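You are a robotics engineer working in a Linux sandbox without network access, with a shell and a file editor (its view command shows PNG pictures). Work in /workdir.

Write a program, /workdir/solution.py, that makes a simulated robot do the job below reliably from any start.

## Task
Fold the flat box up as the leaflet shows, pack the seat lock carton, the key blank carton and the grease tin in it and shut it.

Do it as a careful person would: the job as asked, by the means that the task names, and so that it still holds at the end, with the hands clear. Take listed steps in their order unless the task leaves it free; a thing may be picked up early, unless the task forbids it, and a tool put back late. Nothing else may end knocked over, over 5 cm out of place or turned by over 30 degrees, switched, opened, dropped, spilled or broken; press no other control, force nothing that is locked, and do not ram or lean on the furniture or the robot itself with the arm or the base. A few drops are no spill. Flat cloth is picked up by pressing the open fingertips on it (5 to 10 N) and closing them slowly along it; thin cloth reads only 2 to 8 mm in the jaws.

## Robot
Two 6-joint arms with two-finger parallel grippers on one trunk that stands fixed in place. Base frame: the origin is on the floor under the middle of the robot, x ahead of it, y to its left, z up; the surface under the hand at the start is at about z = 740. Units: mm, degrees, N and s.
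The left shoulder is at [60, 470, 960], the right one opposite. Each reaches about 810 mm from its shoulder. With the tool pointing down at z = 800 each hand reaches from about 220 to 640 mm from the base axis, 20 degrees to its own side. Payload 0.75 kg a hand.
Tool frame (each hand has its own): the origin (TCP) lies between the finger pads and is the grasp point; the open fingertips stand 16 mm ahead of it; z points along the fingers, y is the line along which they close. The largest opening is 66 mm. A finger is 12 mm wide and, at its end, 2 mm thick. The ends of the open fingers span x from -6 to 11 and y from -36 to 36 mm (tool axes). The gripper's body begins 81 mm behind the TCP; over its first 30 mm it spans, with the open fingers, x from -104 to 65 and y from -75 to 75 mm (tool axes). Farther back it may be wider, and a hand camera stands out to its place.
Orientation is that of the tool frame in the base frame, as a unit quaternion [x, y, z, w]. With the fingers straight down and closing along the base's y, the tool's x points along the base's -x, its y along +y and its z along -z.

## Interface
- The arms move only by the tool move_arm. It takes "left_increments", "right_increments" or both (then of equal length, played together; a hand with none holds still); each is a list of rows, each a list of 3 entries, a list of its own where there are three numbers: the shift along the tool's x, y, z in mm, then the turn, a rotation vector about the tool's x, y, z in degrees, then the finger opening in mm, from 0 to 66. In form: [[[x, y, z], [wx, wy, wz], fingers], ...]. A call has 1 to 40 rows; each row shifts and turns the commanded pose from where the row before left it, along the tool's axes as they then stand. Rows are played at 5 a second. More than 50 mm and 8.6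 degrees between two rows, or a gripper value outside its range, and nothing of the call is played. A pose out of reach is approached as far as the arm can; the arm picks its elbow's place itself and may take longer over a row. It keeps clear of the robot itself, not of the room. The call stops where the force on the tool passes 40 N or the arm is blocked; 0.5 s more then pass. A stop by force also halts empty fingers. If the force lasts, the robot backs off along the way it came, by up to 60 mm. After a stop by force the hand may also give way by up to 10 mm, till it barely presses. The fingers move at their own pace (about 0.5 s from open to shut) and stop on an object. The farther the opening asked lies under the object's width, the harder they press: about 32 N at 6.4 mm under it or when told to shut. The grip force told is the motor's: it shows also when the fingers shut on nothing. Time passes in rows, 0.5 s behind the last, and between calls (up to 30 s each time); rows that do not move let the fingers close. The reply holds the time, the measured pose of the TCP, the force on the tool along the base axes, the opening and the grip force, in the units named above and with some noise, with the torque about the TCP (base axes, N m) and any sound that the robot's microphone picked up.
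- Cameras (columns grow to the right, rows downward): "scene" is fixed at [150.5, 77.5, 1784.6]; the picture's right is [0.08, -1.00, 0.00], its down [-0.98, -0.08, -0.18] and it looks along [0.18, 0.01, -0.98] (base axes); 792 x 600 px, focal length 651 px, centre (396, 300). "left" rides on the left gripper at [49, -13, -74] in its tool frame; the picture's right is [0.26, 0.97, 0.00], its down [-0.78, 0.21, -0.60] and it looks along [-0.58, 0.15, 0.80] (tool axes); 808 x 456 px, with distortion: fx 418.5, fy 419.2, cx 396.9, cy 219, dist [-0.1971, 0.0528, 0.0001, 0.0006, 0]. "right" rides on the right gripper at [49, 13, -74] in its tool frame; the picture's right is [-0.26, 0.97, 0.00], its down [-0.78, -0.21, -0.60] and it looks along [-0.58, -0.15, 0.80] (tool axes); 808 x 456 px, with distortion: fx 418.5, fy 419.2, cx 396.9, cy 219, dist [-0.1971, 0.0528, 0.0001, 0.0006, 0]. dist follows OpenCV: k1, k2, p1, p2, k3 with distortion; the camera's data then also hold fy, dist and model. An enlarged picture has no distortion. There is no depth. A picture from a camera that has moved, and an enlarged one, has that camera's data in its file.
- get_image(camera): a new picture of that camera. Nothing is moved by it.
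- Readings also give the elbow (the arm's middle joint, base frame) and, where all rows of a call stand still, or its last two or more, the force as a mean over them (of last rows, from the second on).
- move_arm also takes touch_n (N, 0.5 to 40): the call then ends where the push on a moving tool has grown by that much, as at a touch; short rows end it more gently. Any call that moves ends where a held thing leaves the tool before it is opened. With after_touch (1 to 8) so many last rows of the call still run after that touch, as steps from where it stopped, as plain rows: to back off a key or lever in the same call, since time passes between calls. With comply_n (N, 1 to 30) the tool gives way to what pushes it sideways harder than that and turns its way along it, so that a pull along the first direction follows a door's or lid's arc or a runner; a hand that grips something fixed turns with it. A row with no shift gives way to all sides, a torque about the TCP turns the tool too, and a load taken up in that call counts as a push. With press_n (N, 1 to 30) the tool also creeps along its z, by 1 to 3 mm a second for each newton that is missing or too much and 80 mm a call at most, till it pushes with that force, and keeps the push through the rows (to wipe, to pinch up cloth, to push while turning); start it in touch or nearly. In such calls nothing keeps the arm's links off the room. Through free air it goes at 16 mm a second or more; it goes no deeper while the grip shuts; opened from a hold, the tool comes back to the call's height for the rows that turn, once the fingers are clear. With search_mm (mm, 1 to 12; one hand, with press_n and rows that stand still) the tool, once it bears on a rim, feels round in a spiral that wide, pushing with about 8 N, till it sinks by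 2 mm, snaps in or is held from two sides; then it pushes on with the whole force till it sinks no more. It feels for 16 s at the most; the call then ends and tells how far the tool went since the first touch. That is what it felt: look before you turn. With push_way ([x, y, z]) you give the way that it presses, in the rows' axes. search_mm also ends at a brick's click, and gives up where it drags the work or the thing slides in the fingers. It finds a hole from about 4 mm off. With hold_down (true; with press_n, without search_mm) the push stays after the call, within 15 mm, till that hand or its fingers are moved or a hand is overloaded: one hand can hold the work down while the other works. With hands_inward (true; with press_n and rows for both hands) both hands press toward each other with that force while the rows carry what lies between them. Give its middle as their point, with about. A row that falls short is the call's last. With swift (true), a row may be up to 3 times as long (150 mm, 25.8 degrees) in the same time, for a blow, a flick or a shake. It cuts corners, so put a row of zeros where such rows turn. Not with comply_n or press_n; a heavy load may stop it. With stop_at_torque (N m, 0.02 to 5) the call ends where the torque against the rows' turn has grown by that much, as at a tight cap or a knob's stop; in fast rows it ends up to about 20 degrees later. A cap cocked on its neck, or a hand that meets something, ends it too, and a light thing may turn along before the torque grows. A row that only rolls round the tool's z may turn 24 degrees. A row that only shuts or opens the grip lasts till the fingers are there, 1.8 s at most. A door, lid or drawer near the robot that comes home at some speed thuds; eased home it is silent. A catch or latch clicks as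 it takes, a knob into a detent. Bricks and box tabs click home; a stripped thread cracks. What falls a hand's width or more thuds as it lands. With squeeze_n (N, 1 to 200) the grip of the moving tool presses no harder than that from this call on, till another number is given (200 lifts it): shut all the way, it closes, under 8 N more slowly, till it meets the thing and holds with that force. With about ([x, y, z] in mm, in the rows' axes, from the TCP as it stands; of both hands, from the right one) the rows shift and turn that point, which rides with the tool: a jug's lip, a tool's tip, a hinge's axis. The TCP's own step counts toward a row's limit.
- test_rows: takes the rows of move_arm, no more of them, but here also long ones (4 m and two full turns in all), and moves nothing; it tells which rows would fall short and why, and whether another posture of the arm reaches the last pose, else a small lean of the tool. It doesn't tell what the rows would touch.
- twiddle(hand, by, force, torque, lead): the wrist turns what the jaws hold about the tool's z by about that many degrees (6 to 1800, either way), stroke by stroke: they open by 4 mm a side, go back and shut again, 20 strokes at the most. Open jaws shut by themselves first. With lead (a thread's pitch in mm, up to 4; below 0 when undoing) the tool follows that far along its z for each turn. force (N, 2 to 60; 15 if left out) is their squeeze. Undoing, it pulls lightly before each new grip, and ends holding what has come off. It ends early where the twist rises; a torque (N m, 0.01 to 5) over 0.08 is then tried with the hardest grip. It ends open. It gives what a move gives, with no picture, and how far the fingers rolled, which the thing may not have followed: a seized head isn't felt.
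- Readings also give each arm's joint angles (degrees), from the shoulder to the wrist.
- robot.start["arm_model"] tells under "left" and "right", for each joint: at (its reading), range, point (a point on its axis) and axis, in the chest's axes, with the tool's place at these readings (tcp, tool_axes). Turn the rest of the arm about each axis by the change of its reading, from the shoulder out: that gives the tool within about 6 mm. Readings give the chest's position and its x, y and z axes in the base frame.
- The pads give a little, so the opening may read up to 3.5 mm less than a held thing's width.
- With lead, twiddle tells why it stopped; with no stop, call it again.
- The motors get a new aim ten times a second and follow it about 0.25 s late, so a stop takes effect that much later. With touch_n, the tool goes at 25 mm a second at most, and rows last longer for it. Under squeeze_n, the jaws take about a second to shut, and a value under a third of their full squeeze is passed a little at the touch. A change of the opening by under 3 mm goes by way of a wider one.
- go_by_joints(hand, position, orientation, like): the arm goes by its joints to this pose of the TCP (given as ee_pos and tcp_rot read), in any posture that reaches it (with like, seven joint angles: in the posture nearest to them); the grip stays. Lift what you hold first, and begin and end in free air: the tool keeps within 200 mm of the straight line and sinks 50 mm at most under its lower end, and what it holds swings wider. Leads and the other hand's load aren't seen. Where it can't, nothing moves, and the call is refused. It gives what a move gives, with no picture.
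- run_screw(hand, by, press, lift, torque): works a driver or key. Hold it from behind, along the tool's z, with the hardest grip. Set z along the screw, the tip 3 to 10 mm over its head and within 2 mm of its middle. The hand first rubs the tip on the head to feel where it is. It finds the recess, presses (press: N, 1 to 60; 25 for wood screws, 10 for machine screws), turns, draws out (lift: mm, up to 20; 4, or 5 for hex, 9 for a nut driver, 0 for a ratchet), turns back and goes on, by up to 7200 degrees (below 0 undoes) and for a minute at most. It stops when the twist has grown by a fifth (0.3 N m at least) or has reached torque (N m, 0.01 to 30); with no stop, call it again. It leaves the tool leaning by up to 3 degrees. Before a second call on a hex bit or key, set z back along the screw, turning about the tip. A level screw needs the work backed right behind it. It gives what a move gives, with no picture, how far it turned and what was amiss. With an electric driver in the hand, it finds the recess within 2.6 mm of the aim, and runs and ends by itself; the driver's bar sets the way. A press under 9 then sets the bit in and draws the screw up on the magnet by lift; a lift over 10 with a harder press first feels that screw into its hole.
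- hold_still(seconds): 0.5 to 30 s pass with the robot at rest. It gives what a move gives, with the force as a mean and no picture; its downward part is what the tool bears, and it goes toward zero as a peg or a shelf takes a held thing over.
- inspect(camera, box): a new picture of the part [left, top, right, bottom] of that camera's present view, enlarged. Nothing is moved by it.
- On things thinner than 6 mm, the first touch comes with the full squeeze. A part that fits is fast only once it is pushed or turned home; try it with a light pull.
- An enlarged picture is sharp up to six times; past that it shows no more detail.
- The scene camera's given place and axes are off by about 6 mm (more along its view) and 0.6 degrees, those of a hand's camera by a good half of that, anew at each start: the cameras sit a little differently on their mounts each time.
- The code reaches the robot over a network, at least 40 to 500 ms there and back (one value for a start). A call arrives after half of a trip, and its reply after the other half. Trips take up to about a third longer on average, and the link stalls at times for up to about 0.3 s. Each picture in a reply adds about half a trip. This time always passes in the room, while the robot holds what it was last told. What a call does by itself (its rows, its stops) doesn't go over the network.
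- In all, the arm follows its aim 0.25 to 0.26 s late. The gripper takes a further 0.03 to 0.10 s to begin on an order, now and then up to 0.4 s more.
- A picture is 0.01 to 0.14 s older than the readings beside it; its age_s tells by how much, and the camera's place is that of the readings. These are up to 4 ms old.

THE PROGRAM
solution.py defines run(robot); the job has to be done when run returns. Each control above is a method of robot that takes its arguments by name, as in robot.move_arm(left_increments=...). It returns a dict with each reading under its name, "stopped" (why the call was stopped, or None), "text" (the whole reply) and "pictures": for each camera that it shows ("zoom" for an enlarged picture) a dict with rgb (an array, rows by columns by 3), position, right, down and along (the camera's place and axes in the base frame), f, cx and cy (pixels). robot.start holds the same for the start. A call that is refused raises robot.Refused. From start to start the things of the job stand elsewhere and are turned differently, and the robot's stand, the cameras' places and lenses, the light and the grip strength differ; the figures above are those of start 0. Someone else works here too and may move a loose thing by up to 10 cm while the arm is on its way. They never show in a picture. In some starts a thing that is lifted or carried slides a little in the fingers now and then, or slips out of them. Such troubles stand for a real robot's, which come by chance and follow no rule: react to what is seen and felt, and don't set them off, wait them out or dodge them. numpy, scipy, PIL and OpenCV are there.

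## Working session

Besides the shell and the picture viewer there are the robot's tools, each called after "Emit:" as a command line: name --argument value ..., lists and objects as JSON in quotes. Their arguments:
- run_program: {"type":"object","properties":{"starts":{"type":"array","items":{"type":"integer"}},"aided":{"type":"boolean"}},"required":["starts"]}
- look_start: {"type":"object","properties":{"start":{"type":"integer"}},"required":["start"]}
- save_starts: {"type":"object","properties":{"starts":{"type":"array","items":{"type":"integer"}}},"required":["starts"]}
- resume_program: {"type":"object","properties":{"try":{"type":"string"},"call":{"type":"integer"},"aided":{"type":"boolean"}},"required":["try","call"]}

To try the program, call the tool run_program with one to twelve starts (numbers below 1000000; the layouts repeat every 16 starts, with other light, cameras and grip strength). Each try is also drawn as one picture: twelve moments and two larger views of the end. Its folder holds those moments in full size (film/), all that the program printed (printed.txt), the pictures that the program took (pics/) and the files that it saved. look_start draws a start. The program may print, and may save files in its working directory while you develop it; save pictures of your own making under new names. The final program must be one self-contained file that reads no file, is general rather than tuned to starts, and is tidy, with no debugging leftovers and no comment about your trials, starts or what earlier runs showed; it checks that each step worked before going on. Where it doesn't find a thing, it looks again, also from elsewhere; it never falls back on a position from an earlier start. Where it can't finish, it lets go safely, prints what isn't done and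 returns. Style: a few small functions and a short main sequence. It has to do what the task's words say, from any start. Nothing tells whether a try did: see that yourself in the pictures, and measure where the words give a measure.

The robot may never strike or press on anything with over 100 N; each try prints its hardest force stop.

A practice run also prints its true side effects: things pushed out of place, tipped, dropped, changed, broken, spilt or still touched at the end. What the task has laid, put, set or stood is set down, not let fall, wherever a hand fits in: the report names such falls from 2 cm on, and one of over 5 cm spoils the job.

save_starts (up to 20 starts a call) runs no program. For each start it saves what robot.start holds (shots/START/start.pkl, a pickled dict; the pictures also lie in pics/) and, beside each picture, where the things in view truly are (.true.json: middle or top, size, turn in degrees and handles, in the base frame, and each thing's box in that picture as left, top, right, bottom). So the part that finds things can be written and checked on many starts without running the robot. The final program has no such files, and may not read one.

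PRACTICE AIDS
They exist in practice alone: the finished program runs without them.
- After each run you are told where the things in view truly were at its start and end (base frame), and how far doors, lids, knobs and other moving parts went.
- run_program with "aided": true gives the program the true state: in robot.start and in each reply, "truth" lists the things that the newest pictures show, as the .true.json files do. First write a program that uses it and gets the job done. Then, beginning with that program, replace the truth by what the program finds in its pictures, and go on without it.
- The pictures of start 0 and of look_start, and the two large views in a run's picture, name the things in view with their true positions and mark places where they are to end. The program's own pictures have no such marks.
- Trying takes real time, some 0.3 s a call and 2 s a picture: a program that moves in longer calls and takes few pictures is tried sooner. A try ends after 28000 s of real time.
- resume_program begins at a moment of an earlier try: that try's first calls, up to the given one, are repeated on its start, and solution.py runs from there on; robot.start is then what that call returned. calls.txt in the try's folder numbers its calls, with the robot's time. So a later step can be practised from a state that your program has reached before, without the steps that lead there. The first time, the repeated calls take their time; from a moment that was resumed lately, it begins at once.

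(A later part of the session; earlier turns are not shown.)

```bash
cd /workdir; cat src/a_arms.py src/d_skills.py
```

```text
"""Folds the flat box, packs the two cartons and the tin in it and shuts it.

Both arms are first calibrated on the flat blank with their hand cameras. From then on a hinged model of the
box is fitted to the pictures before and after every step, and a step is repeated until they show it done.
Card springs back, so every crease is bent well past the angle that it is to keep.
Units are mm, degrees and N.
"""
import re
from itertools import product
from typing import NamedTuple

import cv2
import numpy as np
from scipy import ndimage
from scipy.optimize import least_squares
from scipy.spatial.transform import Rotation

X, Y, Z = np.eye(3)
ZERO = np.zeros(3)
TABLE = 740.0
DOWN = np.diag([-1.0, 1.0, -1.0])  # tool axes with the fingers down, closing along y
TIP = np.array([3.0, 0.0, 16.0])  # middle between the fingertips, in tool axes


class Setback(Exception):
    """A step went wrong and may be tried again."""


class Unfinished(Exception):
    """The job cannot be finished."""


def turn(vector):
    """Rotation matrix of a rotation vector."""
    return cv2.Rodrigues(np.radians(vector))[0]


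def turn_vector(matrix):
    return Rotation.from_matrix(matrix).as_rotvec(degrees=True)


def cos_sin(angle):
    return np.cos(np.radians(angle)), np.sin(np.radians(angle))


def raised(direction, angle):
    """A level direction, swung upward by an angle."""
    cos, sin = cos_sin(angle)
    return cos * direction + sin * Z


def unit(vector):
    return vector / (np.linalg.norm(vector, axis=-1, keepdims=True) + 1e-9)


# ---------------------------------------------------------------------------------------------------- arms

class Way(NamedTuple):
    """A pose of a hand, its opening, and the force that it is to exert at a point."""
    place: np.ndarray
    axes: np.ndarray
    width: float
    force: np.ndarray = ZERO
    point: np.ndarray = ZERO

    def moved(self, shift):
        return Way(self.place + shift, self.axes, self.width)

    def at_least(self, height):
        return self.moved(max(0.0, TABLE + height - self.place[2]) * Z)


def line(start, end, step=22, swing=5):
    """Evenly spaced ways that lead from one pose to another."""
    shift, spin = end.place - start.place, turn_vector(start.axes.T @ end.axes)
    count = int(np.ceil(max(1, np.linalg.norm(shift) / step, np.linalg.norm(spin) / swing)))
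    return [Way(start.place + k * shift, start.axes @ turn(k * spin), end.width)
            for k in np.arange(1, count + 1) / count]


def route(start, end, height):
    """Up to a height over the table and across, till over the end pose."""
    up = start.at_least(height)
    return line(start, up) + line(up, end.at_least(height), 30, 6)


class Arm:
    """Kinematics of one arm, and the commands that make its soft joints go where they should."""
    HINGES = (Z, Y, Y, X, Y, X)
    LINKS = np.array([(0, 0, 0), (60, 0, 300), (300, 0, 0), (0, 0, 0), (0, 0, 0), (200, 0, 0)], float)
    FLANGE = np.array([[0, 0, 1.0], [0, 1, 0], [-1, 0, 0]])
    LOW = np.array([-175, -104, 32, -175, 6, -175])
    HIGH = np.array([175, 70, 178, 175, 126, 175])
    STIFFNESS = np.radians([80, 250, 200, 50, 100, 12])  # N m per degree
    FRICTION = np.array([[.15, .82, .47, .21, .24, .2], [0, .17, .04, 0, 0, 0]])  # degrees, and per 100 mm of reach
    SAG = np.array([[0, 1.04, .46, 0, 0, 0], [0, .18, .15, 0, 0, 0]])
    DOUBT = np.repeat([2, 2, 5, .5, 3.3, .35], 3)  # of the joints' zeros, the base's pose and the camera's pose

    def __init__(self, name, reading):
        self.name = name
        self.side = 1 if name == "left" else -1
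        self.shoulder = np.array([60.0, 470.0 * self.side, 960.0])
        self.error = np.zeros(18)
        self.bias, self.samples = np.zeros((2, 6))
        self.adopt(reading)

    def chain(self, joints):
        """Place and axes of the TCP, and the origin and axis of every joint."""
        place, axes, origins, hinges = self.shoulder, np.eye(3), [], []
        for angle, hinge, link in zip(joints - [0, 0, 90, 0, 0, 0], self.HINGES, self.LINKS):
            origins.append(place)
            hinges.append(axes @ hinge)
            axes = axes @ turn(angle * hinge)
            place = place + axes @ link
        return place, axes @ self.FLANGE, np.array(origins), np.array(hinges)

    def inverse(self, place, axes):
        wrist = place - 200 * axes[:, 2] - self.shoulder
        span, upper = np.linalg.norm(wrist), np.hypot(60, 300)
        heading, rise = np.degrees([np.arctan2(wrist[1], wrist[0]), np.arcsin(wrist[2] / span)])
        cosines = (span ** 2 + 60 ** 2) / (2 * upper * span), (span ** 2 - 60 ** 2) / (600 * span)
        at_shoulder, at_wrist = np.degrees(np.arccos(np.clip(cosines, -1, 1)))
        lean, pitch = np.degrees(np.arctan2(300, 60)) - rise - at_shoulder, at_wrist - rise
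        rest = (turn(heading * Z) @ turn(pitch * Y)).T @ axes @ self.FLANGE.T
        bend = np.arccos(np.clip(rest[0, 0], -1, 1))
        return np.r_[heading, lean, pitch + 90 - lean,
                     np.degrees([np.arctan2(rest[1, 0], -rest[2, 0]), bend, np.arctan2(rest[0, 1], rest[0, 2])])]

    def read(self, reading):
        """The pose as the motors tell it."""
        return (np.array(reading[self.name + "_ee_pos"], float),
                Rotation.from_quat(reading[self.name + "_tcp_rot"]).as_matrix())

    def true_pose(self, joints, error):
        place, axes = self.chain(joints + error[:6])[:2]
        tilt = turn(error[9:12])
        return self.shoulder + error[6:9] + tilt @ (place - self.shoulder), tilt @ axes

    def measured(self, reading):
        """Where the TCP truly is."""
        return self.true_pose(self.inverse(*self.read(reading)), self.error)[0]

    def true_camera(self, told, reading, error):
        place, axes = self.read(reading)
        true_place, true_axes = self.true_pose(self.inverse(place, axes), error)
        return told._replace(place=true_place + true_axes @ (axes.T @ (told.place - place) + error[12:15]),
                             axes=true_axes @ turn(error[15:]) @ axes.T @ told.axes)

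    def solve(self, way):
        """The joint readings at which the hand truly has this pose."""
        back = turn(self.error[9:12]).T
        place = self.shoulder + back @ (way.place - self.shoulder - self.error[6:9])
        return self.inverse(place, back @ way.axes) - self.error[:6]

    def margin(self, ways):
        """How far a path keeps from the joints' limits; below zero where the arm cannot follow it."""
        joints = np.array([self.solve(way) for way in ways])
        jump = np.abs(np.diff(joints, axis=0)).max(initial=0)
        return min((joints - self.LOW).min() - 1.5, (self.HIGH - joints).min() - 1.5, 60 - jump)

    def adopt(self, reading):
        """Takes the arm to be commanded to where it is, as it is at the start and after a stop."""
        self.joints, self.heading, self.unsure = self.inverse(*self.read(reading)), np.zeros(6), True
        self.opening = reading[self.name + "_width"]
        self.commanded = self.command(Way(*self.true_pose(self.joints, self.error), self.opening))

    def command(self, way):
        """The pose to ask for: beyond the way by the joints' friction and by what they give under the force."""
        joints = self.solve(way)
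        self.heading = np.clip(self.heading + (joints - self.joints) / 0.12, -1, 1)
        self.joints, self.way = joints, way
        change = way.width - self.opening
        if abs(change) > 1.8:  # a step of under 3 mm would go by way of a wider opening
            self.opening = float(np.clip(self.opening + np.sign(change) * max(3.1, abs(change)), 0, 66))
        place, _, origins, hinges = self.chain(joints)
        reach = np.array([1, (np.linalg.norm((origins[3] - origins[0])[:2]) - 450) / 100])
        levers = (place - origins + way.point - way.place) / 1000
        give = (np.cross(levers, way.force) * hinges).sum(1) / self.STIFFNESS
        return self.chain(joints + give + reach @ self.FRICTION * self.heading - reach @ self.SAG - self.bias)[:2]

    def learn(self, reading):
        """After a free move, takes up what the joints have missed their aim by."""
        miss = self.inverse(*self.read(reading)) - self.joints
        self.unsure |= np.abs(miss).max() > 2
        turned = (np.abs(self.heading) > 0.99) & (not self.unsure)
        self.samples = self.samples + turned
        self.bias = self.bias + turned * np.maximum(0.3, 1 / (self.samples + 0.2)) * np.clip(miss, -1, 1)


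def rows_for(step):
    """The rows of move_arm that take each arm to its way."""
    moves = {}
    for arm, way in step.items():
        (place, axes), arm.commanded = arm.commanded, arm.command(way)
        moves[arm] = axes.T @ (arm.commanded[0] - place), turn_vector(axes.T @ arm.commanded[1])
    count = 1 + int(max(max(np.linalg.norm(shift) / 48, np.linalg.norm(spin) / 8.3) for shift, spin in moves.values()))
    return [{arm: [(turn(-spin * k / count) @ shift / count).tolist(), (spin / count).tolist(), arm.opening]
             for arm, (shift, spin) in moves.items()} for k in range(count)]


class Rig:
    """The robot's two arms, moved by their true poses in the base frame."""

    def __init__(self, robot):
        self.robot, self.reading = robot, robot.start
        self.arms = [Arm(name, robot.start) for name in ("left", "right")]
        self.clicks = 0

    def send_rows(self, rows, **options):
        """Plays rows for some arms. Tells why they were stopped; both arms are then commanded to where they are."""
        increments = {arm.name + "_increments": [row[arm] for row in rows] for arm in rows[0]}
        self.reading = self.robot.move_arm(**increments, **options)
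        self.clicks += "".join(re.findall("heard: .*", self.reading["text"])).count("click")
        stop = self.reading["stopped"] or ("out of reach" in self.reading["text"] and "out of reach")
        for arm in self.arms if stop else ():
            arm.adopt(self.reading)
        return stop

    def play(self, paths, carrying=False):
        """Moves arms along lists of ways, together. Card that lets go of a finger is no reason to give up."""
        for arm, ways in paths.items():
            if arm.margin(ways) < 0:
                raise Setback(f"out of the {arm.name} arm's reach")
        length = max(len(ways) for ways in paths.values())
        steps = [{arm: ways[min(i, len(ways) - 1)] for arm, ways in paths.items()} for i in range(length)]
        rows = [(i, row) for i, step in enumerate(steps) for row in rows_for(step)]
        for first in range(0, len(rows), 40):
            ends = {arm: arm.way for arm in self.arms}
            stop = self.send_rows([row for _, row in rows[first:first + 40]])
            if stop and (carrying or "held thing" not in stop):
                raise Setback(stop)
            if stop:
                row = first + int(re.search(r"stopped in row (\d+)", self.reading["text"]).group(1))
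                rest = steps[rows[min(row, len(rows) - 1)][0]:]
                return self.play({arm: [step.get(arm, ends[arm]) for step in rest] for arm in self.arms})

    def glide(self, paths, carrying=False):
        """Moves through free air, which also shows how the joints follow."""
        self.play(paths, carrying)
        for arm in paths:
            arm.learn(self.reading)

    def resume(self, arm):
        """Lets the arm go by its joints to its commanded pose, from which its next rows are then counted."""
        place, axes = arm.commanded
        self.reading = self.robot.go_by_joints(
            hand=arm.name, position=place.tolist(), orientation=Rotation.from_matrix(axes).as_quat().tolist(),
            like=self.reading[arm.name + "_joint angles"])
        arm.heading, arm.unsure = np.zeros(6), False

    def go(self, arm, way, step=22):
        self.glide({arm: line(arm.way, way, step)})

    def travel(self, arm, way, height=130, carrying=False):
        """Up, across and down to a pose, slowly at the end."""
        self.glide({arm: route(arm.way, way, height)}, carrying)
        self.glide({arm: line(arm.way, way.moved(12 * Z), 20) + [way.moved(5 * Z), way]}, carrying)

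    def grip(self, arm, width, squeeze=200):
        """Moves only the fingers, and tells the opening that they come to."""
        arm.way, arm.opening = arm.way._replace(width=width), width
        self.send_rows([{arm: [[0, 0, 0], [0, 0, 0], width]}], squeeze_n=squeeze)
        return self.reading[arm.name + "_width"]


# ------------------------------------------------------------------------------------------------ folding

class Leaf(NamedTuple):
    """A panel that lies on the table, and the hand that lifts it with the inside of its outer finger."""
    end: int
    hinge: np.ndarray
    out: np.ndarray
    length: float
    axes: np.ndarray
    tilts: tuple  # of the finger toward the hinge, with the panel flat and upright
    opening: float = 60
    press: float = 14  # against the edge, for enough friction to lift it

    def point(self, angle, radius):
        return self.hinge + radius * raised(self.out, angle) - CARD / 2 * raised(self.out, angle + 90)

    def finger(self, point, force=ZERO, angle=0):
        axes = turn(np.interp(angle, (40, 90), self.tilts) * np.cross(Z, self.out)) @ self.axes
        return tip(point, axes, np.interp(angle, (40, 90), (self.opening, 25)), np.sign(axes[:, 1] @ self.out), force)

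    def edge(self, angle, below=0, press=0, lift=0):
        """The fingertip some way below the panel's edge, pressing toward the hinge and lifting."""
        point = self.point(angle, self.length) - below * Z if angle < 90 else self.point(angle, self.length - below)
        force = lift * raised(self.out, angle + 90) - press * raised(self.out, angle)
        return self.finger(np.maximum(point, (-np.inf, -np.inf, 0)), force, angle)

    def meeting(self, press):
        """Down onto the table beside the edge, and along the table against it."""
        return [self.finger(self.point(0, self.length + gap), -down * Z - inward * self.out)
                for gap, down, inward in ((6, 0, 0), (6, 4, 0), (3, 4, 2), (0, 4, 4), (0, 3, .6 * press), (0, 3, press))]


def bite(job, leaf, top):
    """Lifts a flat panel by friction on its edge, far enough that it stays a little off the table."""
    start, lift = leaf.point(0, leaf.length + 6), np.clip(215 / leaf.length, 4.5, 5.5)
    for press in (leaf.press, leaf.press + 1.5):
        job.reach(leaf.end, leaf.finger(start + 5 * Z))
        job.work(leaf.end, leaf.meeting(press))
        job.work(leaf.end, [leaf.edge(top * k, 0, press, lift * min(1, 1.8 * k)) for k in (.1, .25, .4, .6, .8, 1)])
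        held = job.reading[job.arm(leaf.end).name + "_grip_force"] > 1
        job.work(leaf.end, [leaf.edge(top, 0, press / 2, lift / 2), leaf.edge(top), leaf.edge(top).moved(12 * leaf.out),
                            leaf.finger(start + 10 * Z), leaf.finger(start + 4 * Z)])
        if held:
            return
    raise Setback("the finger slips off the card's edge")


def overbend(job, leaf, name, limit):
    """Bends a panel up and over to an angle, and lets it spring back."""
    def pushing(angle, share=1):
        known = (8, 16, 25, 45, 55, 70, 90, 100)
        return leaf.edge(angle, np.interp(angle, known, (4, 5, 5, 5, 6, 8, 11, 11)),
                         share * np.interp(angle, known, (8, 8, 7, 5, 3, 1, 0, 0)),
                         share * np.interp(angle, known, (1, 3, 4, 4, 4, 3, 3, 4)))

    begin = job.box[name] - 5
    if begin < 15:
        bite(job, leaf, 40)
        job.work(leaf.end, leaf.meeting(8))
    else:
        job.reach(leaf.end, pushing(begin, 0).moved(8 * leaf.out))
    job.work(leaf.end, [pushing(angle) for angle in (8, 16, 25, 35, 45, 55, 70, 90) if angle > min(begin, 89)])
    job.work(leaf.end, [pushing(angle) for angle in np.linspace(90, limit, 2 + (limit - 90) // 10)] + [pushing(limit, 1.3)])
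    job.work(leaf.end, [pushing(angle, 0) for angle in np.linspace(limit, 0.58 * limit - 25, 7)])
    job.shift(leaf.end, 60 * Z)


def hold_down(job, end, x, y, lean=33, force=15):
    job.hold(end, tip((x, y, CARD), across(-end * lean)), force)


def side_leaf(sign, x, y, length, lean):
    """A panel that is hinged along y. The hand leans more on the far side, for reach."""
    return Leaf(LID, np.array([x * sign, y, CARD / 2]), sign * X, length, along(LID, lean + 6 * sign), (5.5, 5.5))


def raise_side(job, name):
    sign = SIDES[name.split()[0]]
    hold_down(job, FRONT, -45 * sign, 5 + 12 * sign, 36)
    overbend(job, side_leaf(sign, 81.5, 15 + 10 * sign, 47, 30), name, 142)


def crease_wing(job, name):
    sign = SIDES[name.split()[0]]
    hold_down(job, FRONT, -35 * sign, 192, 38)
    overbend(job, side_leaf(sign, 76.9, 194, 39.1, 29), name, 176)


def crease_flap(job, name):
    """Creases the flap only so far that its spring will hold the shut lid down."""
    hold_down(job, FRONT, 0, 152, 28, 16)
    overbend(job, Leaf(LID, np.array([0, 244, CARD / 2]), Y, 38.6, DOWN, (12, 20), 32, 17), name, 100)


def turn_ear(job, name):
    """Sweeps an ear inward with the shut fingers; once the sides stand fast, right round against its side."""
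    out, end = SIDES[name.split()[0]] * X, FRONT if "front" in name else LID
    axes, limit = along(end, 22 if job.locked else 25), 174 if job.locked else 140
    fingers = np.array([(x, y * (1.5 + .456 * back), -back) for back in (0, 29)
                        for x in (-5 - .4 * back, 5 + .18 * back) for y in (1, -1)]) @ axes.T

    def sweep(angle, force, gap=0):
        side = 90 if job.locked else np.interp(angle, (-20, 0, 40, 90, 140), (70, 72, 82, 76, 72))
        cos, sin = cos_sin(angle)
        inward = raised(out, side + 90)
        onward, outside = cos * end * Y + sin * inward, sin * end * Y - cos * inward
        point = (81.5 * out + 65.7 * end * Y + CARD / 2 * Z + 19 * raised(out, side)
                 + np.interp(angle, (0, 90, 170), (36, 41, 45)) * onward)
        return tip(point + (CARD / 2 + gap - (fingers @ outside).min()) * outside, axes, force=-force * outside, toward=ZERO)

    if job.locked:
        hold_wall_top(job, 33)
    else:
        hold_down(job, -end, 0, -38 * end, 35)
    begin = job.box[name] - 10
    job.reach(end, sweep(begin - 10, 0, 2))
    job.work(end, [sweep(angle, 1.4) for angle in np.linspace(begin, limit, 2 + int(limit - begin) // 13)]
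             + [sweep(limit, 3 if job.locked else 1.4)])
    job.work(end, [sweep(angle, 0, 1) for angle in np.linspace(limit, 0.6 * limit - 27, 6)])
    job.shift(end, 60 * Z)


def hold_wall_top(job, lean, y=-65, force=12):
    job.hold(FRONT, tip((0, y, 50), along(FRONT, lean), 60), force)


def on_panel(end, angles, radius, outside=CARD / 2):
    """A point on the outside of a panel in the row at one end of the base, and that panel's inward normal."""
    lengths = (47, 127.8 if end == LID else 6.9)[:len(angles) - 1] + (radius,)
    slopes = np.cumsum(angles)
    inward = raised(end * Y, slopes[-1] + 90)
    reach = sum(length * raised(end * Y, slope) for length, slope in zip(lengths, slopes))
    return np.array([0, 69.15 * end, CARD / 2]) + reach - outside * inward, inward


def curl_front(job, name):
    """Curls the wall top and the inner wall up into a hook. The finger lifts close to the wall top's crease,
    so that this one gives and not the inner wall's beside it."""
    def under(angle, radius, lift=0):
        point, inward = on_panel(FRONT, (2, angle - 2), radius)
        return tip(point, across(47), np.interp(radius, (20, 30), (30, 20)), -1, lift * inward)

    hold_down(job, LID, 0, -92, 45, 17)
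    if job.box["top"] < 8:
        bite(job, Leaf(FRONT, np.array([0, -111, CARD / 2]), -Y, 56, DOWN, (12, 12), 32, 16.5), 33)
    job.reach(FRONT, tip((0, -192, 4), across(47), 30, -1))
    job.work(FRONT, [tip((0, y, 1), across(47), 30, -1, (0, forward, forward / 2)) for y, forward in (
        (-180, 0), (-170, 0), (-162, 1), (-154, 2), (-147, 3.5), (-140, 5), (-134, 6))])
    job.work(FRONT, [under(*row) for row in ((25, 17, 6), (35, 16, 8), (45, 16, 10), (55, 16, 10), (65, 17, 9))])
    job.work(FRONT, [under(*row) for row in ((80, 21, 6.5), (94, 26, 5), (106, 31, 4), (118, 35, 3.5))])
    job.work(FRONT, [under(angle, 39) for angle in (105, 90, 75, 60, 48)] + [under(46, radius) for radius in (52, 67)])


def raise_front(job, name):
    """Slips a finger under the hook and swings the front wall up, the other finger passing over it."""
    def outer(y, z, lean=35, forward=0, upward=0, width=66):
        return tip((0, y, z), across(lean), width, -1, (0, forward, upward))

    def under(angle, radius, *rest):
        return outer(*on_panel(FRONT, [angle], radius)[0][1:], *rest)

    hold_down(job, LID, 0, 35)
    beside = min(-135, on_panel(FRONT, [job.box[panel] for panel in ("front", "top", "inner")], 47)[0][1] - 18)
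    job.reach(FRONT, outer(beside, 12))
    job.work(FRONT, [outer(max(y, beside), z) for y, z in ((-150, 9), (-140, 5), (-130, 3))] + [outer(-122, 2.5, 35, 1)])
    job.work(FRONT, [under(*row) for row in ((3, 49, 35, 4, 1), (6, 47, 35, 4, 2.5), (12, 45, 35, 3.5, 3),
                                             (20, 42, 35, 3, 3), (30, 39, 35, 2.5, 3))])
    job.work(FRONT, [under(angle, 37, lean, 3 * cos_sin(angle)[1] + 1, 3 * cos_sin(angle)[0] - 1)
                     for angle, lean in ((42, 32), (54, 29), (66, 26), (78, 24), (90, 24), (102, 24))])
    job.work(FRONT, [under(angle, radius, 22) for angle, radius in ((95, 46), (82, 50), (68, 54), (56, 58))]
             + [outer(*row) for row in ((-110, 60, 22), (-116, 78, 22), (-120, 100, 18), (-124, 125, 18))])


def hold_sides_upright(job):
    """Lays a finger on each back ear and presses them down and together, which pulls both sides upright."""
    pointing = along(LID, 68)[:, 2]

    def on_ears(near, far, over_near, over_far, press_near, press_far, y=81):
        ears = [81.5 * sign * X + y * Y + 57 * raised(sign * X, angle + 39.7) + (CARD / 2 + over) * Z
                for sign, angle, over in ((-1, near, over_near), (1, far, over_far))]
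        span = ears[1] - ears[0]
        closing = unit(span - pointing * (span @ pointing))
        axes = np.stack([np.cross(closing, pointing), closing, pointing], 1)
        return Way(np.mean(ears, 0) - axes @ (17.3, 0, -37), axes, min(66, np.linalg.norm(span) - 50),
                   -(press_near + press_far) * Z, np.average(ears, 0, (press_near + 1e-3, press_far + 1e-3)))

    job.reach(LID, on_ears(66, 86, 10, 24, 0, 0))
    for rows in (((66, 86, 5, 19, 0, 0), (66, 86, 1, 15, 1, 0), (66, 86, 0, 14, 3, 0)),
                 ((71, 81, 0, 12, 3, 0), (76, 76, 0, 9.5, 3, 0), (81, 71, 0, 7, 3, 0), (86, 66, 0, 5, 3, 0)),
                 ((86, 66, 0, 2, 3, 0), (86, 66, 0, 0, 3, 1), (86, 66, 0, 0, 3, 3)),
                 ((86, 71, 0, 0, 3, 3, 80), (86, 76, 0, 0, 3, 3, 79), (86, 81, 0, 0, 3, 3, 78), (86, 86, 0, 0, 3, 3, 77)),
                 ((90, 90, 0, 0, 3, 3, 76), (94, 94, 0, 0, 3, 3, 75), (97, 97, 0, 0, 3, 3, 74))):
        job.work(LID, [on_ears(*row) for row in rows])
    job.keep_holding(LID, {f"{side} {part}": 88 for side in SIDES for part in ("side", "front ear")})
    if min(job.box[side + " side"] for side in SIDES) < 79:
        raise Setback("a side has not come upright")


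def lock_front(job, name):
    """Rolls the hook over the front ears and pinches the double wall till its tabs click into the base."""
    def pinch(point, lean):
        """The opening at which the outer finger just touches the top of the upright front wall."""
        corner = across(lean).T @ (np.array([0, -70.5, 48.5]) - point)
        return 0.096 * min(0, corner[2]) - corner[1]

    def roll(front, curl, radius, lean, gap, force):
        top = min(0.8 * curl, 90)
        point, inward = on_panel(FRONT, (front, top, curl - top), radius)
        wall, normal = on_panel(FRONT, [front], 0)
        width = max((point - wall) @ normal / cos_sin(front + lean - 90)[0], pinch(point, lean) if lean < 5 else 0)
        return tip(point, across(lean), min(width + gap, 52), 1, force * inward)

    def press(y, z, lean, gap, force):
        return tip((0, y, z), across(lean), pinch((0, y, z), lean) + gap, 1, -force * Z)

    if job.box["front"] < 35:
        raise_front(job, name)
        job.release()
        job.look({"front": 47})
    hold_sides_upright(job)
    job.reach(FRONT, tip((0, -130, 68), across(25), 52, 1))
    job.work(FRONT, [tip((0, -115, 69), across(25), 52, 1)] + [roll(*row) for row in (
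        (42, 55, 31, 25, 30, 0), (49, 62, 31, 25, 20, 1), (56, 68, 31, 25, 15, 1.5), (63, 74, 32, 25, 10, 2),
        (70, 79, 32, 24, 6, 2.5), (76, 84, 33, 20, 4, 3))])
    job.work(FRONT, [roll(82, 92, 33, 14, 3, 3), roll(88, 100, 33, 8, 2, 3)])
    arm = job.arm(FRONT)
    for ways in ([roll(90, 112, 33, 3, 0, 3), roll(90, 125, 33, -2, -1, 3)],
                 [press(-39, 26, -4, -1, 5), press(-43, 22, -6, -1, 7), press(-46, 18, -6, -1, 8)],
                 [press(-46, 12, -6, -1, 10), press(-46, 7, -6, -1, 12), press(-46, CARD, -6, -1, 12)],
                 [press(-49, CARD, -6, -1, 6), press(-52, CARD, -6, -1, 4)],
                 [press(-55, CARD, -6, -2, 4), press(-58, CARD, -6, -3, 4)],
                 [press(-63, CARD, -6, -4, 4)] * 2, [press(-60, CARD, -6, 0, 4)] * 3, [press(-56, CARD, -6, 1, 4)] * 3):
        job.play({arm: [job.box.world(way) for way in ways]})
    job.play({arm: [arm.way.moved(ZERO)._replace(width=30)] * 3})
    job.shift(FRONT, 70 * Z)


def raise_back(job, name):
    """Pulls the lid up by its flap, so that the card creases at the foot of the back wall and not at the lid."""
    def at_flap(back, flap, width=0, pull=0, radius=26):
        lid = min(0.3 * back, 5)
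        force = pull * raised(Y, back) + min(pull, 1) * raised(Y, back + 90)
        return tip(on_panel(LID, (back, lid, flap), radius, 0)[0], across(back + lid + flap - 90), width, 0, force, inset=8)

    hold_down(job, FRONT, 0, 15, 19, 11)
    back, flap = job.box["back"], max(job.box["flap"], 48)
    job.reach(LID, at_flap(back, flap, 30, radius=62))
    job.move(LID, at_flap(back, flap, 30), 12)
    job.grip(job.arm(LID), 0)
    job.work(LID, [at_flap(angle, np.interp(angle, (38, 54, 70), (flap, 40, 28)), pull=1.5)
                   for angle in (3, 8, 14, 22, 30, 38, 46, 54, 62, 70) if angle > back])
    job.work(LID, [at_flap(*angles) for angles in ((62, 36), (54, 44), (46, 52), (38, 52), (32, 50))])
    job.grip(job.arm(LID), 25)
    job.move(LID, at_flap(32, 50, 25, radius=75))


def swing_lid(job):
    """Pushes the lid up from behind till the back wall stands, and on till the wings have entered."""
    def behind(back, lid, radius, gap, lean, force):
        point, inward = on_panel(LID, (back, lid), radius, gap)
        return tip(point, along(LID, lean), force=force * inward, toward=inward)

    back, lid = job.box["back"], job.box["lid"]
    job.reach(LID, behind(back - 2, lid, 175, 8, 65, 0))
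    rows = ((28, 2, 112, 4, 65, .3), (38, 3, 110, 2, 65, .5), (48, 4, 108, 1.4, 65, .7), (58, 5, 106, 1.4, 62, .8),
            (68, 6, 102, 1.4, 59, 1), (78, 7, 102, 1.4, 56, 1), (86, 8, 102, 1.4, 53, 1), (91, 12, 102, 1.4, 50, 1),
            (90, 22, 102, 1.4, 48, 1), (90, 32, 102, 1.4, 48, 1), (89, 42, 96, 1.4, 48, 1), (89, 49, 93, 1.4, 49, 1))
    job.work(LID, [behind(back - 4, lid, radius, 8, 65, 0) for radius in (150, 115)]
             + [behind(*row) for row in rows if row[0] + row[1] > back + lid] + [behind(89, 55, 90, 1.4, 50, 1)])


def tuck_flap(job):
    """Folds the flap in with one finger and presses the lid home with the other, the back wall propped."""
    def straddle(slope, flap, radius, lean, back=85, gap=CARD / 2, share=1, down=0):
        point, inward = on_panel(LID, (back, slope - back, flap), radius, gap)
        cos, sin = cos_sin(flap)
        folding = share * 120 * np.clip((flap - 42) / 48, 0, 1) / radius  # from the creases' moments, 120 N mm
        lowering = share * (120 - folding * (radius + 128 * cos)) / (128 * sin)
        force = folding * inward + lowering * raised(Y, slope + flap) - down * Z
        return tip(point, across(lean), 31, -1, force, inset=1)

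    def on_lid(slope, lean, down, forward=0, width=48, gap=CARD / 2):
        return tip(on_panel(LID, (86, slope - 86), 104, gap)[0], across(lean), width, 1, (0, forward, -down))

    def prop(y, z, force=ZERO):
        return tip((0, y, z), along(LID, 45), 50, force=force, toward=-Y)

    def together(ways):
        job.play({job.arm(FRONT): [job.box.world(way) for way in ways],
                  job.arm(LID): [job.box.world(prop(72, 36, -way.force * [.7, .7, 0])) for way in ways]})

    job.holder = None
    job.shift(FRONT, 25 * Z - 45 * Y)
    job.move(FRONT, straddle(144, 41, 28, 40, 89, 24).moved(-35 * Y))
    job.move(FRONT, straddle(144, 41, 28, 40, 89, 13))
    job.work(FRONT, [straddle(144, 41, 28, 40, 89, 6, 0), straddle(144, 44, 28, 40, 89, share=.3),
                     straddle(145, 50, 28, 40, 88, share=.6), straddle(146, 57, 28, 40, 86)])
    job.shift(LID, 25 * Y + 20 * Z)
    for y, z in ((95, 85), (82, 40), (73, 36)):
        job.move(LID, prop(y, z))
    together([straddle(146, *row) for row in ((67, 27, 35), (77, 26, 30), (87, 25, 25), (97, 24, 22), (106, 24, 20))])
    together([straddle(slope, flap, 24, lean, down=.5) for slope, flap, lean in ((151, 106, 24), (156, 106, 29), (160, 105, 33))])
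    together([straddle(164, 103, 24, 37, down=.8), straddle(168, 100, 24, 40, down=.8)])
    together([on_lid(168, 32, 2, 3, 33), on_lid(168, 24, 2, 1.5, 37), on_lid(168, 15, 2, 0, 42), on_lid(168, 6, 2)])
    together([on_lid(172, 3, 3), on_lid(176, 0, 4), on_lid(179, 0, 5), on_lid(180, 0, 5)])
    together([on_lid(180, 0, 2), on_lid(179, 0, 0), on_lid(179, 0, 0, gap=10), on_lid(179, 0, 0, gap=40)])
    job.shift(LID, 30 * Y + 40 * Z)


def shut_lid(job, name):
    hold_wall_top(job, 45)
    swing_lid(job)
    tuck_flap(job)
```

```bash
cd /workdir; cat src/c_job.py
```

```text
# ------------------------------------------------------------------------------------- working at the box

FRONT, LID = -1, 1  # the two ends of the box, and the hands that stand there
WORK_X = 390
TRAY_Y, LID_Y, PACK_Y = 10, -115, -5  # where along its own y the box lies while these are worked on
SLACK = np.array([10, 15, 5])  # how far the box's x, y and yaw may be off that place
WORK_AREAS = ((160, -200, 250), (75, -310, 310))  # half width and ends of what box and hands take up on the table


def along(end, lean):
    """Tool axes with the fingers closing along x and the hand leaning toward its own shoulder."""
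    return turn(-end * lean * X) @ turn(-end * 90 * Z) @ DOWN


def across(lean):
    """Tool axes with the fingers closing along y and pointing toward +y by an angle."""
    return turn(lean * X) @ DOWN


def tip(point, axes, width=0, finger=0, force=ZERO, toward=-Z, inset=0):
    """The way that puts a fingertip (-1 or 1; 0 for the middle) on a point, with its corner that leads."""
    point = np.array(point, float)
    corner = TIP + [5 * np.clip(8 * axes[:, 0] @ toward, -1, 1), finger * width / 2, -inset]
    return Way(point - axes @ corner, axes, width, np.array(force, float), point)


class Job(Rig):
    """The rig together with what is known of the box. One hand may hold the box down while the other works."""

    def __init__(self, robot):
        super().__init__(robot)
        self.stand = Stand()
        self.scene = pinhole(robot.start["pictures"]["scene"])
        self.box = None
        self.locked = set()  # panels that can no longer move
        self.packed = set()  # names of the items that have been set into the box
        self.holder = self.hold_way = None

    def arm(self, end):
        return self.arms[end * self.box.lid < 0]

    def headroom(self):
        """A height at which the hands pass over the box."""
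        return 130 if self.box is None else max(130, self.box.rim()[0][:, 2].max() - TABLE + 70)

    def reach(self, end, way):
        self.travel(self.arm(end), self.box.world(way), self.headroom())

    def move(self, end, way, step=22):
        self.go(self.arm(end), self.box.world(way), step)

    def shift(self, end, vector):
        self.go(self.arm(end), self.arm(end).way.moved(self.box.axes @ vector))

    def work(self, end, ways):
        """Plays ways given in box axes. The holding hand pushes back, so that the box stays put."""
        ways = [self.box.world(way) for way in ways]
        paths = {self.arm(end): ways}
        if self.holder:
            paths[self.holder] = [self.hold_way._replace(force=self.hold_way.force - way.force * [.5, .5, 0])
                                  for way in ways]
        self.play(paths)

    def hold(self, end, way, force):
        """Presses the box down with one hand, and checks that the box is still under it."""
        self.reach(end, way.moved(6 * Z))
        self.work(end, [way._replace(force=-share * force * Z) for share in (0, .35, .7, 1)])
        self.keep_holding(end)
        self.holder.heading *= 0.4  # friction would otherwise count toward the force at which the robot stops

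    def keep_holding(self, end, expected=None):
        self.holder, self.hold_way, before = self.arm(end), self.arm(end).way, self.box
        self.look(expected)
        if np.linalg.norm(self.box.origin - before.origin) > 20:
            raise Setback("the box has moved")

    def release(self):
        arm, way, self.holder = self.holder, self.hold_way, None
        if arm:
            self.play({arm: [way._replace(force=share * way.force) for share in (.6, .2, -.1)]})
            self.go(arm, way.moved(70 * Z))

    def withdraw(self):
        """Gets both hands off the box after a setback, the holding one last."""
        for arm in sorted(self.arms, key=lambda arm: arm is self.holder):
            if arm.way.place[2] < TABLE + 150:
                free = arm.way.moved(ZERO)._replace(width=max(arm.way.width, 30))
                for ways in ([free, free], line(free, free.moved(15 * Z - 45 * free.axes[:, 2]))):
                    self.send_rows([row for way in ways for row in rows_for({arm: way})])
        self.holder = None

    def send(self, ways):
        """Takes arms to poses high over the table."""
        paths = {}
        for arm, way in ways.items():
            path = route(arm.way, way, self.headroom())
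            path += line(path[-1], way)
            if arm.margin(path) < 0:
                arm.commanded = arm.command(way)
                self.resume(arm)
            elif np.linalg.norm(arm.way.place - way.place) > 1:
                paths[arm] = path
        if paths:
            self.glide(paths)
        for arm in ways:
            if arm.unsure and not self.holder:
                self.resume(arm)

    def park(self):
        """Both hands high and to the sides, out of the scene camera's view."""
        self.send({arm: Way(np.array([330, 470 * arm.side, 1130.]), along(arm.side, 0), 66) for arm in self.arms})

    def shoot(self, mount):
        return Shot(mount, self.robot.get_image(camera=mount.name)["pictures"][mount.name], self.reading)

    def close_up(self):
        """An enlarged picture of the box by the scene camera."""
        rgb, camera = self.scene
        pixels, size = camera.project(self.box.rim()[0]), np.array(rgb.shape[1::-1])
        half = size / 2 * min(1, ((np.ptp(pixels, axis=0) + 70) / size).max())
        middle = np.clip((pixels.min(0) + pixels.max(0)) / 2, half, size - half)
        part = np.r_[middle - half, middle + half].round().tolist()
        return Shot(self.stand, self.robot.inspect(camera="scene", box=part)["pictures"]["zoom"], self.reading)

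    def look(self, expected=None):
        """Fits the box anew to the scene camera's view and the free hands', with some panels' expected angles."""
        free = [arm for arm in self.arms if arm is not self.holder]
        for height, swing in ((190, 30), (190, 30), (280, 60), (340, 90)):
            self.send({arm: Way(np.array([300, 300 * arm.side, TABLE + height]), along(arm.side, 8), 66) for arm in free})
            views = [self.close_up()] + [self.shoot(arm) for arm in free]
            box = find_folds(views, self.box, expected) if expected else self.box
            spotted = locate(views, box, swing)[0]
            jump = np.linalg.norm(spotted.origin - box.origin) + 2 * abs(spotted["yaw"] - box["yaw"])
            if jump > 25:
                self.box = self.box.changed({name: spotted[name] for name in ("x", "y", "yaw")})
                continue
            loose = [name for name in PANELS if box[name] > 0 and name not in self.locked]
            box, agreeing = fit_box(views, spotted if jump > 8 else box, loose)
            if agreeing >= 30:
                self.box = box
                return
        raise Unfinished("the box cannot be made out")

    def survey(self):
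        """Views of the whole table, one after another from different places."""
        self.park()
        yield self.shoot(self.stand)
        for y in (300, 480, 130):
            self.send({arm: Way(np.array([300, y * arm.side, 1020.]), turn(15 * Y) @ DOWN, 66) for arm in self.arms})
            yield from (self.shoot(mount) for mount in (self.stand, *self.arms))


def find_blank(job):
    """Finds the flat blank with the scene camera."""
    for view in job.survey():
        if view.mount is job.stand:
            guesses = [Box(lid, {"x": 410, "y": 0}) for lid in (1, -1)]
            job.box, share = max((locate([view], guess, 90) for guess in guesses), key=lambda found: found[1])
            if share > 0.6:
                return
    raise Unfinished("the flat box was not found")


def viewpoints(arm, box):
    """Poses, with the wrist turned every way, from which the arm's camera sees the blank."""
    home = np.array([300, 300 * arm.side, 950])
    for lean, roll, pitch, distance, offset in (
            (0, 0, 25, 400, 60), (0, 45, 15, 340, 130), (0, 90, 15, 300, 40), (0, 130, 20, 330, 100),
            (25, 90, 0, 330, -40), (10, 90, 0, 380, 60), (35, 60, 15, 300, 0), (25, 0, 0, 280, 100),
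            (0, -45, 15, 300, 150), (-12, 0, 0, 270, 120), (10, 20, -8, 340, 0)):
        axes = turn(-arm.side * lean * X) @ turn(-arm.side * roll * Z) @ turn(pitch * Y) @ DOWN
        target = box.origin + 55 * box.axes[:, 1] + offset * arm.side * Y
        place = target - axes @ (np.array([49, -13 * arm.side, -74]) + distance * np.array([-.45, .12 * arm.side, .88]))
        way = Way(np.clip(place, (250, -500, TABLE + 100), (440, 500, 1100)), axes, 66)
        for _ in range(20):
            if arm.margin(line(arm.way, way)) > 3:
                yield way
                break
            way = way.moved(0.15 * (home - way.place))


def sight(job, shot, sightings, reaches):
    """Adds a shot of the blank to the sightings and fits its mount again."""
    outline = locate([shot], job.box, 9)[0]
    for reach in reaches:
        sightings[shot] = find_edges(shot, outline, reach)
        related = {other: edges for other, edges in sightings.items() if other.mount in (job.stand, shot.mount)}
        outline = job.box = adjust(related, job.box, reach / 3)


def calibrate(job):
    """Learns the errors of both arms and of all cameras from views of the flat blank."""
    for _ in range(3):
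        find_blank(job)
        sightings = {}
        sight(job, job.close_up(), sightings, (16, 8, 4))
        for arm in job.arms:
            for way in viewpoints(arm, job.box):
                job.go(arm, way, 30)
                sight(job, job.shoot(arm), sightings, (16, 8, 4))
            job.park()
        for _ in range(2):
            sightings = {shot: find_edges(shot, job.box, 4) for shot in sightings}
            job.box = adjust(sightings, job.box, 1)
        last = job.close_up()
        sightings[last] = find_edges(last, job.box, 4)
        good = [shot.mount for shot, edges in sightings.items() if (abs(edges.misses(shot.camera, job.box)) < 1.5).sum() > 40]
        if good.count(job.stand) == 2 and all(good.count(arm) >= 8 for arm in job.arms):
            return
    raise Unfinished("the arms could not be calibrated")


# ------------------------------------------------------------------------------------------ moving things

def search(job, items):
    """Finds some items, looking from one place after another."""
    found = dict.fromkeys(items)
    for view in job.survey():
        found = {item: seen or find_item(view, item) for item, seen in found.items()}
        if all(found.values()):
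            return list(found.values())
    raise Unfinished(" and ".join(f"the {item.name}" for item in items if not found[item]) + " cannot be found")


def grasp_way(item, yaw, lean):
    """The open hand round an item, with the fingertips a little below its middle."""
    axes = turn(yaw * Z) @ turn(lean * Y) @ DOWN
    return Way(item.place + item.size[2] / 2 * Z - axes @ (TIP - 4 * Z), axes, min(66, item.size[1] + 24))


def peering(way):
    """A pose from which the hand's camera sees what a grasp would take."""
    return way.moved(way.axes @ (35, 0, -75)).at_least(80)._replace(width=66)


def carry_height(job, start, end):
    """The height of the TCP at which a held item passes just over what lies on its way."""
    rim = job.box.rim()[0]
    track = np.linspace(start.place, end.place, 20)
    near = np.linalg.norm((rim[:, None] - track)[..., :2], axis=-1).min(1) < 70
    return rim[near, 2].max(initial=TABLE + 25) - TABLE + 36


def hand_room(box, way):
    """How far the gripper's body keeps from the raised card and from the robot's own platform."""
    body = np.array([(-104, 0, -84), (62, 0, -68), (0, 75, -78), (0, -75, -78), (-50, 0, -84)]) @ way.axes.T + way.place
    to_card = np.linalg.norm(box.rim()[0][:, None] - body, axis=-1).min() - 25
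    return min(to_card, np.maximum(body[:, 0] - 190, body[:, 2] - 865).min())


def plan_transfer(job, item, goals):
    """The arm and hand poses for moving an item that keep farthest from all limits, or None."""
    plans = []
    yaws = range(0, 360, 30) if item.round else (item.yaw, item.yaw + 180)
    for lean in (0, -10, 10, -20, 20, -30, 30, -40, 40):
        if plans and max(plan[0] for plan in plans) > 10 - 0.25 * abs(lean):
            break
        for arm, goal, yaw, flip in product(job.arms, goals, yaws, (0, 180)):
            start, end = grasp_way(item, yaw, lean), grasp_way(goal, goal.yaw + flip, lean)
            if min(arm.margin([way]) for way in (start, end, peering(start))) > 0:
                paths = (route(arm.way, peering(start), job.headroom()) + line(peering(start), start),
                         route(start, end, carry_height(job, start, end)) + [end, end.at_least(job.headroom())])
                margin = min(*map(arm.margin, paths), hand_room(job.box, start), hand_room(job.box, end), 10)
                swing = np.linalg.norm(turn_vector(start.axes.T @ end.axes))
                plans += [(margin - 0.25 * abs(lean) - 0.01 * swing, arm, start, end)] * int(margin > 0)
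    return max(plans, key=lambda plan: plan[0])[1:] if plans else None


def set_down(job, arm, item, way, height):
    way = way._replace(width=0)
    job.travel(arm, way.moved(Z), height, carrying=True)
    job.play({arm: [way.moved(-Z)]}, carrying=True)
    if arm.measured(job.reading)[2] > way.place[2] + 10:
        raise Setback(f"something is in the way of the {item.name}")
    job.grip(arm, item.size[1] + 6)
    job.go(arm, way.moved(70 * Z)._replace(width=item.size[1] + 6), 18)


def transfer(job, item, goals):
    """Has a close look at an item and moves it to one of some goals. If it cannot get there, it is put back."""
    for _ in range(4):
        plan = plan_transfer(job, item, goals)
        if not plan:
            raise Setback(f"no arm can take the {item.name} there")
        arm, start, end = plan
        job.travel(arm, peering(start), job.headroom())
        seen = find_item(job.shoot(arm), item)
        if not seen:
            raise Setback(f"the {item.name} is gone")
        swing = 0 if item.round else (seen.yaw - item.yaw + 90) % 180 - 90
        shift, item = seen.place - item.place, seen
        if np.linalg.norm(shift) < 10 and abs(swing) < 8:
            break
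    else:
        raise Setback(f"the {item.name} does not lie still")
    start = Way(start.place + shift, turn(swing * Z) @ start.axes, start.width)
    job.travel(arm, start, start.place[2] - TABLE + 40)
    if not -6 < job.grip(arm, 0, squeeze=15) - item.size[1] < 3:
        job.grip(arm, start.width)
        raise Setback(f"missed the {item.name}")
    try:
        set_down(job, arm, item, end, carry_height(job, start, end))
    except Setback:
        if item.size[1] - 6 < job.reading[arm.name + "_width"] < item.size[1] + 3:
            set_down(job, arm, item, start, carry_height(job, start, end))
        raise


def between(box, goal, share):
    return box.changed({name: box[name] + share * (goal[name] - box[name]) for name in ("x", "y", "yaw")})


def bare_table(top, things):
    """The even stretches of the table's colour that lie round some things, and so end at the table's edges."""
    rings = [grown(thing, 14) & ~grown(thing, 3) & top.clear for thing in map(top.covered, things)]
    tones = np.stack([top.tan, top.red - top.green, top.green], -1)
    alike = abs(tones - np.median(tones[np.any(rings, 0)], axis=0)) < (0.09, 0.04, 0.4)
    even = cv2.morphologyEx(tones, cv2.MORPH_GRADIENT, disc(1)) < (0.06, 0.04, 0.07)
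    stretches = ndimage.label(ndimage.binary_opening((alike & even).all(-1)))[0]
    chosen = [np.bincount(stretches[ring & (stretches > 0)], minlength=1).argmax() for ring in rings]
    return ndimage.binary_closing(np.isin(stretches, chosen) & (stretches > 0))


def station(job, y):
    """The box square to the robot, at some y of its own."""
    return job.box.changed({"x": WORK_X, "y": y * job.box.lid, "yaw": 0})


def work_area(job, top, y):
    """What the box covers on its way to a station, and what the hands take up round it."""
    solids = [corners for share in np.linspace(0, 1, 8) for corners in between(job.box, station(job, y), share).slabs()]
    return top.covered(solids + [np.array([(WORK_X + x, end * job.box.lid, TABLE) for x in (-half, half) for end in ends])
                                 for half, *ends in WORK_AREAS])


def free_spots(job, top, item, y):
    """Some places for an item on bare table, off the work area, as near the middle as they come."""
    free = bare_table(top, (job.box.slabs(), [item.corners()])) | grown(top.covered([item.corners()]), 4)
    room = np.ones(((item.size[0] + 24) // 4, (item.size[1] + 36) // 4), np.uint8)
    fits = cv2.erode(np.uint8(free & ~grown(work_area(job, top, y), 4)), room, borderValue=0)
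    places = top.camera.on_plane(np.argwhere(fits)[:, ::-1].astype(float), TABLE)
    places = places[places[:, 0] > WORK_X]
    order = np.linalg.norm(places - (450, np.copysign(270, item.place[1]), TABLE), axis=1).argsort()
    return [item._replace(place=place, yaw=0.0) for place in places[order[:40:13]]]


def make_room(job, y):
    """Puts aside the goods that lie in the work area."""
    for _ in range(8):
        top = next(job.survey()).from_above()
        taken = grown(work_area(job, top, y), 2)
        goods = search(job, [item for item in ITEMS if item.name not in job.packed])
        hindering = [item for item in goods if (top.covered([item.corners()]) & taken).any()]
        if not hindering:
            return
        try:
            transfer(job, hindering[0], free_spots(job, top, hindering[0], y))
        except Setback as setback:
            print(f"Putting the {hindering[0].name} aside: {setback}")
            job.withdraw()
    raise Unfinished("no room could be made for the box")


def slide(job, goal):
    """Slides the blank over the table with a fingertip of each hand on it."""
    box, offset = job.box, np.clip(WORK_X - job.box["x"], -40, 40)
    spots = {job.arm(FRONT): (offset, -30, CARD), job.arm(LID): (offset, 160, CARD)}

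    def finger(arm, share, press, height=0):
        here, ahead = (moved.origin + moved.axes @ spots[arm] for moved in (between(box, goal, k) for k in (share, share + .01)))
        return tip(here + height * Z, along(arm.side, 20), force=.55 * max(press, 0) * unit(ahead - here) - press * Z)

    for arm in spots:
        job.travel(arm, finger(arm, 0, 0, 6), job.headroom())
    shares = stages(box, goal, 8)
    job.play({arm: [finger(arm, 0, 0), finger(arm, 0, 4)] + [finger(arm, share, 8) for share in shares] for arm in spots})
    job.play({arm: [finger(arm, 1, press) for press in (8, 6, 4, 2, 0, -2)] + [finger(arm, 1, 0, z) for z in (5, 20, 40)]
              for arm in spots})


def stages(box, goal, step):
    """Shares of the way to a goal, about a step apart."""
    return np.linspace(0, 1, 2 + int((np.linalg.norm(goal.origin - box.origin) + 3 * abs(goal["yaw"] - box["yaw"])) / step))


def plan_drag(job, goal):
    """The arm and its path for drawing the box along by a raised side, or None."""
    plans, slant = [], 0 if job.locked else 10
    for arm, (side, sign), lean in product(job.arms, SIDES.items(), (0, 15, 30, 40)):
        axes = turn(slant * sign * Y) @ along(arm.side * job.box.lid, lean)
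        way = tip(81.5 * sign * X + 32 * raised(sign * X, 90 - slant), axes, 50)
        path = [between(job.box, goal, share).world(way) for share in stages(job.box, goal, 15)]
        whole = route(arm.way, path[0], job.headroom()) + path + [path[-1].at_least(job.headroom())]
        margin = min(arm.margin(whole), hand_room(job.box, path[0]), hand_room(goal, path[-1]), 10)
        if job.box[side + " side"] > 50 and margin > 0:
            plans.append((margin - 0.1 * lean, arm, path))
    return max(plans, key=lambda plan: plan[0])[1:] if plans else None


def drag(job, arm, path):
    job.travel(arm, path[0], job.headroom())
    try:
        job.grip(arm, 0, squeeze=12)
        job.play({arm: [way._replace(width=0) for way in path]})
    finally:
        job.grip(arm, 40)
    job.go(arm, arm.way.moved(45 * Z))


def bring(job, y, slack=SLACK):
    """Brings the box to a station, where both hands reach the next fold."""
    for _ in range(6):
        if (np.abs([station(job, y)[name] - job.box[name] for name in ("x", "y", "yaw")]) < slack).all():
            return
        make_room(job, y)
        job.look()
        goal = between(job.box, station(job, y), min(1, 40 / max(1, abs(job.box["yaw"]))))
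        plan = plan_drag(job, goal)
        if plan:
            drag(job, *plan)
        else:
            slide(job, goal)
        job.box = goal
        job.look()
    raise Setback("the box does not go to its place")
```

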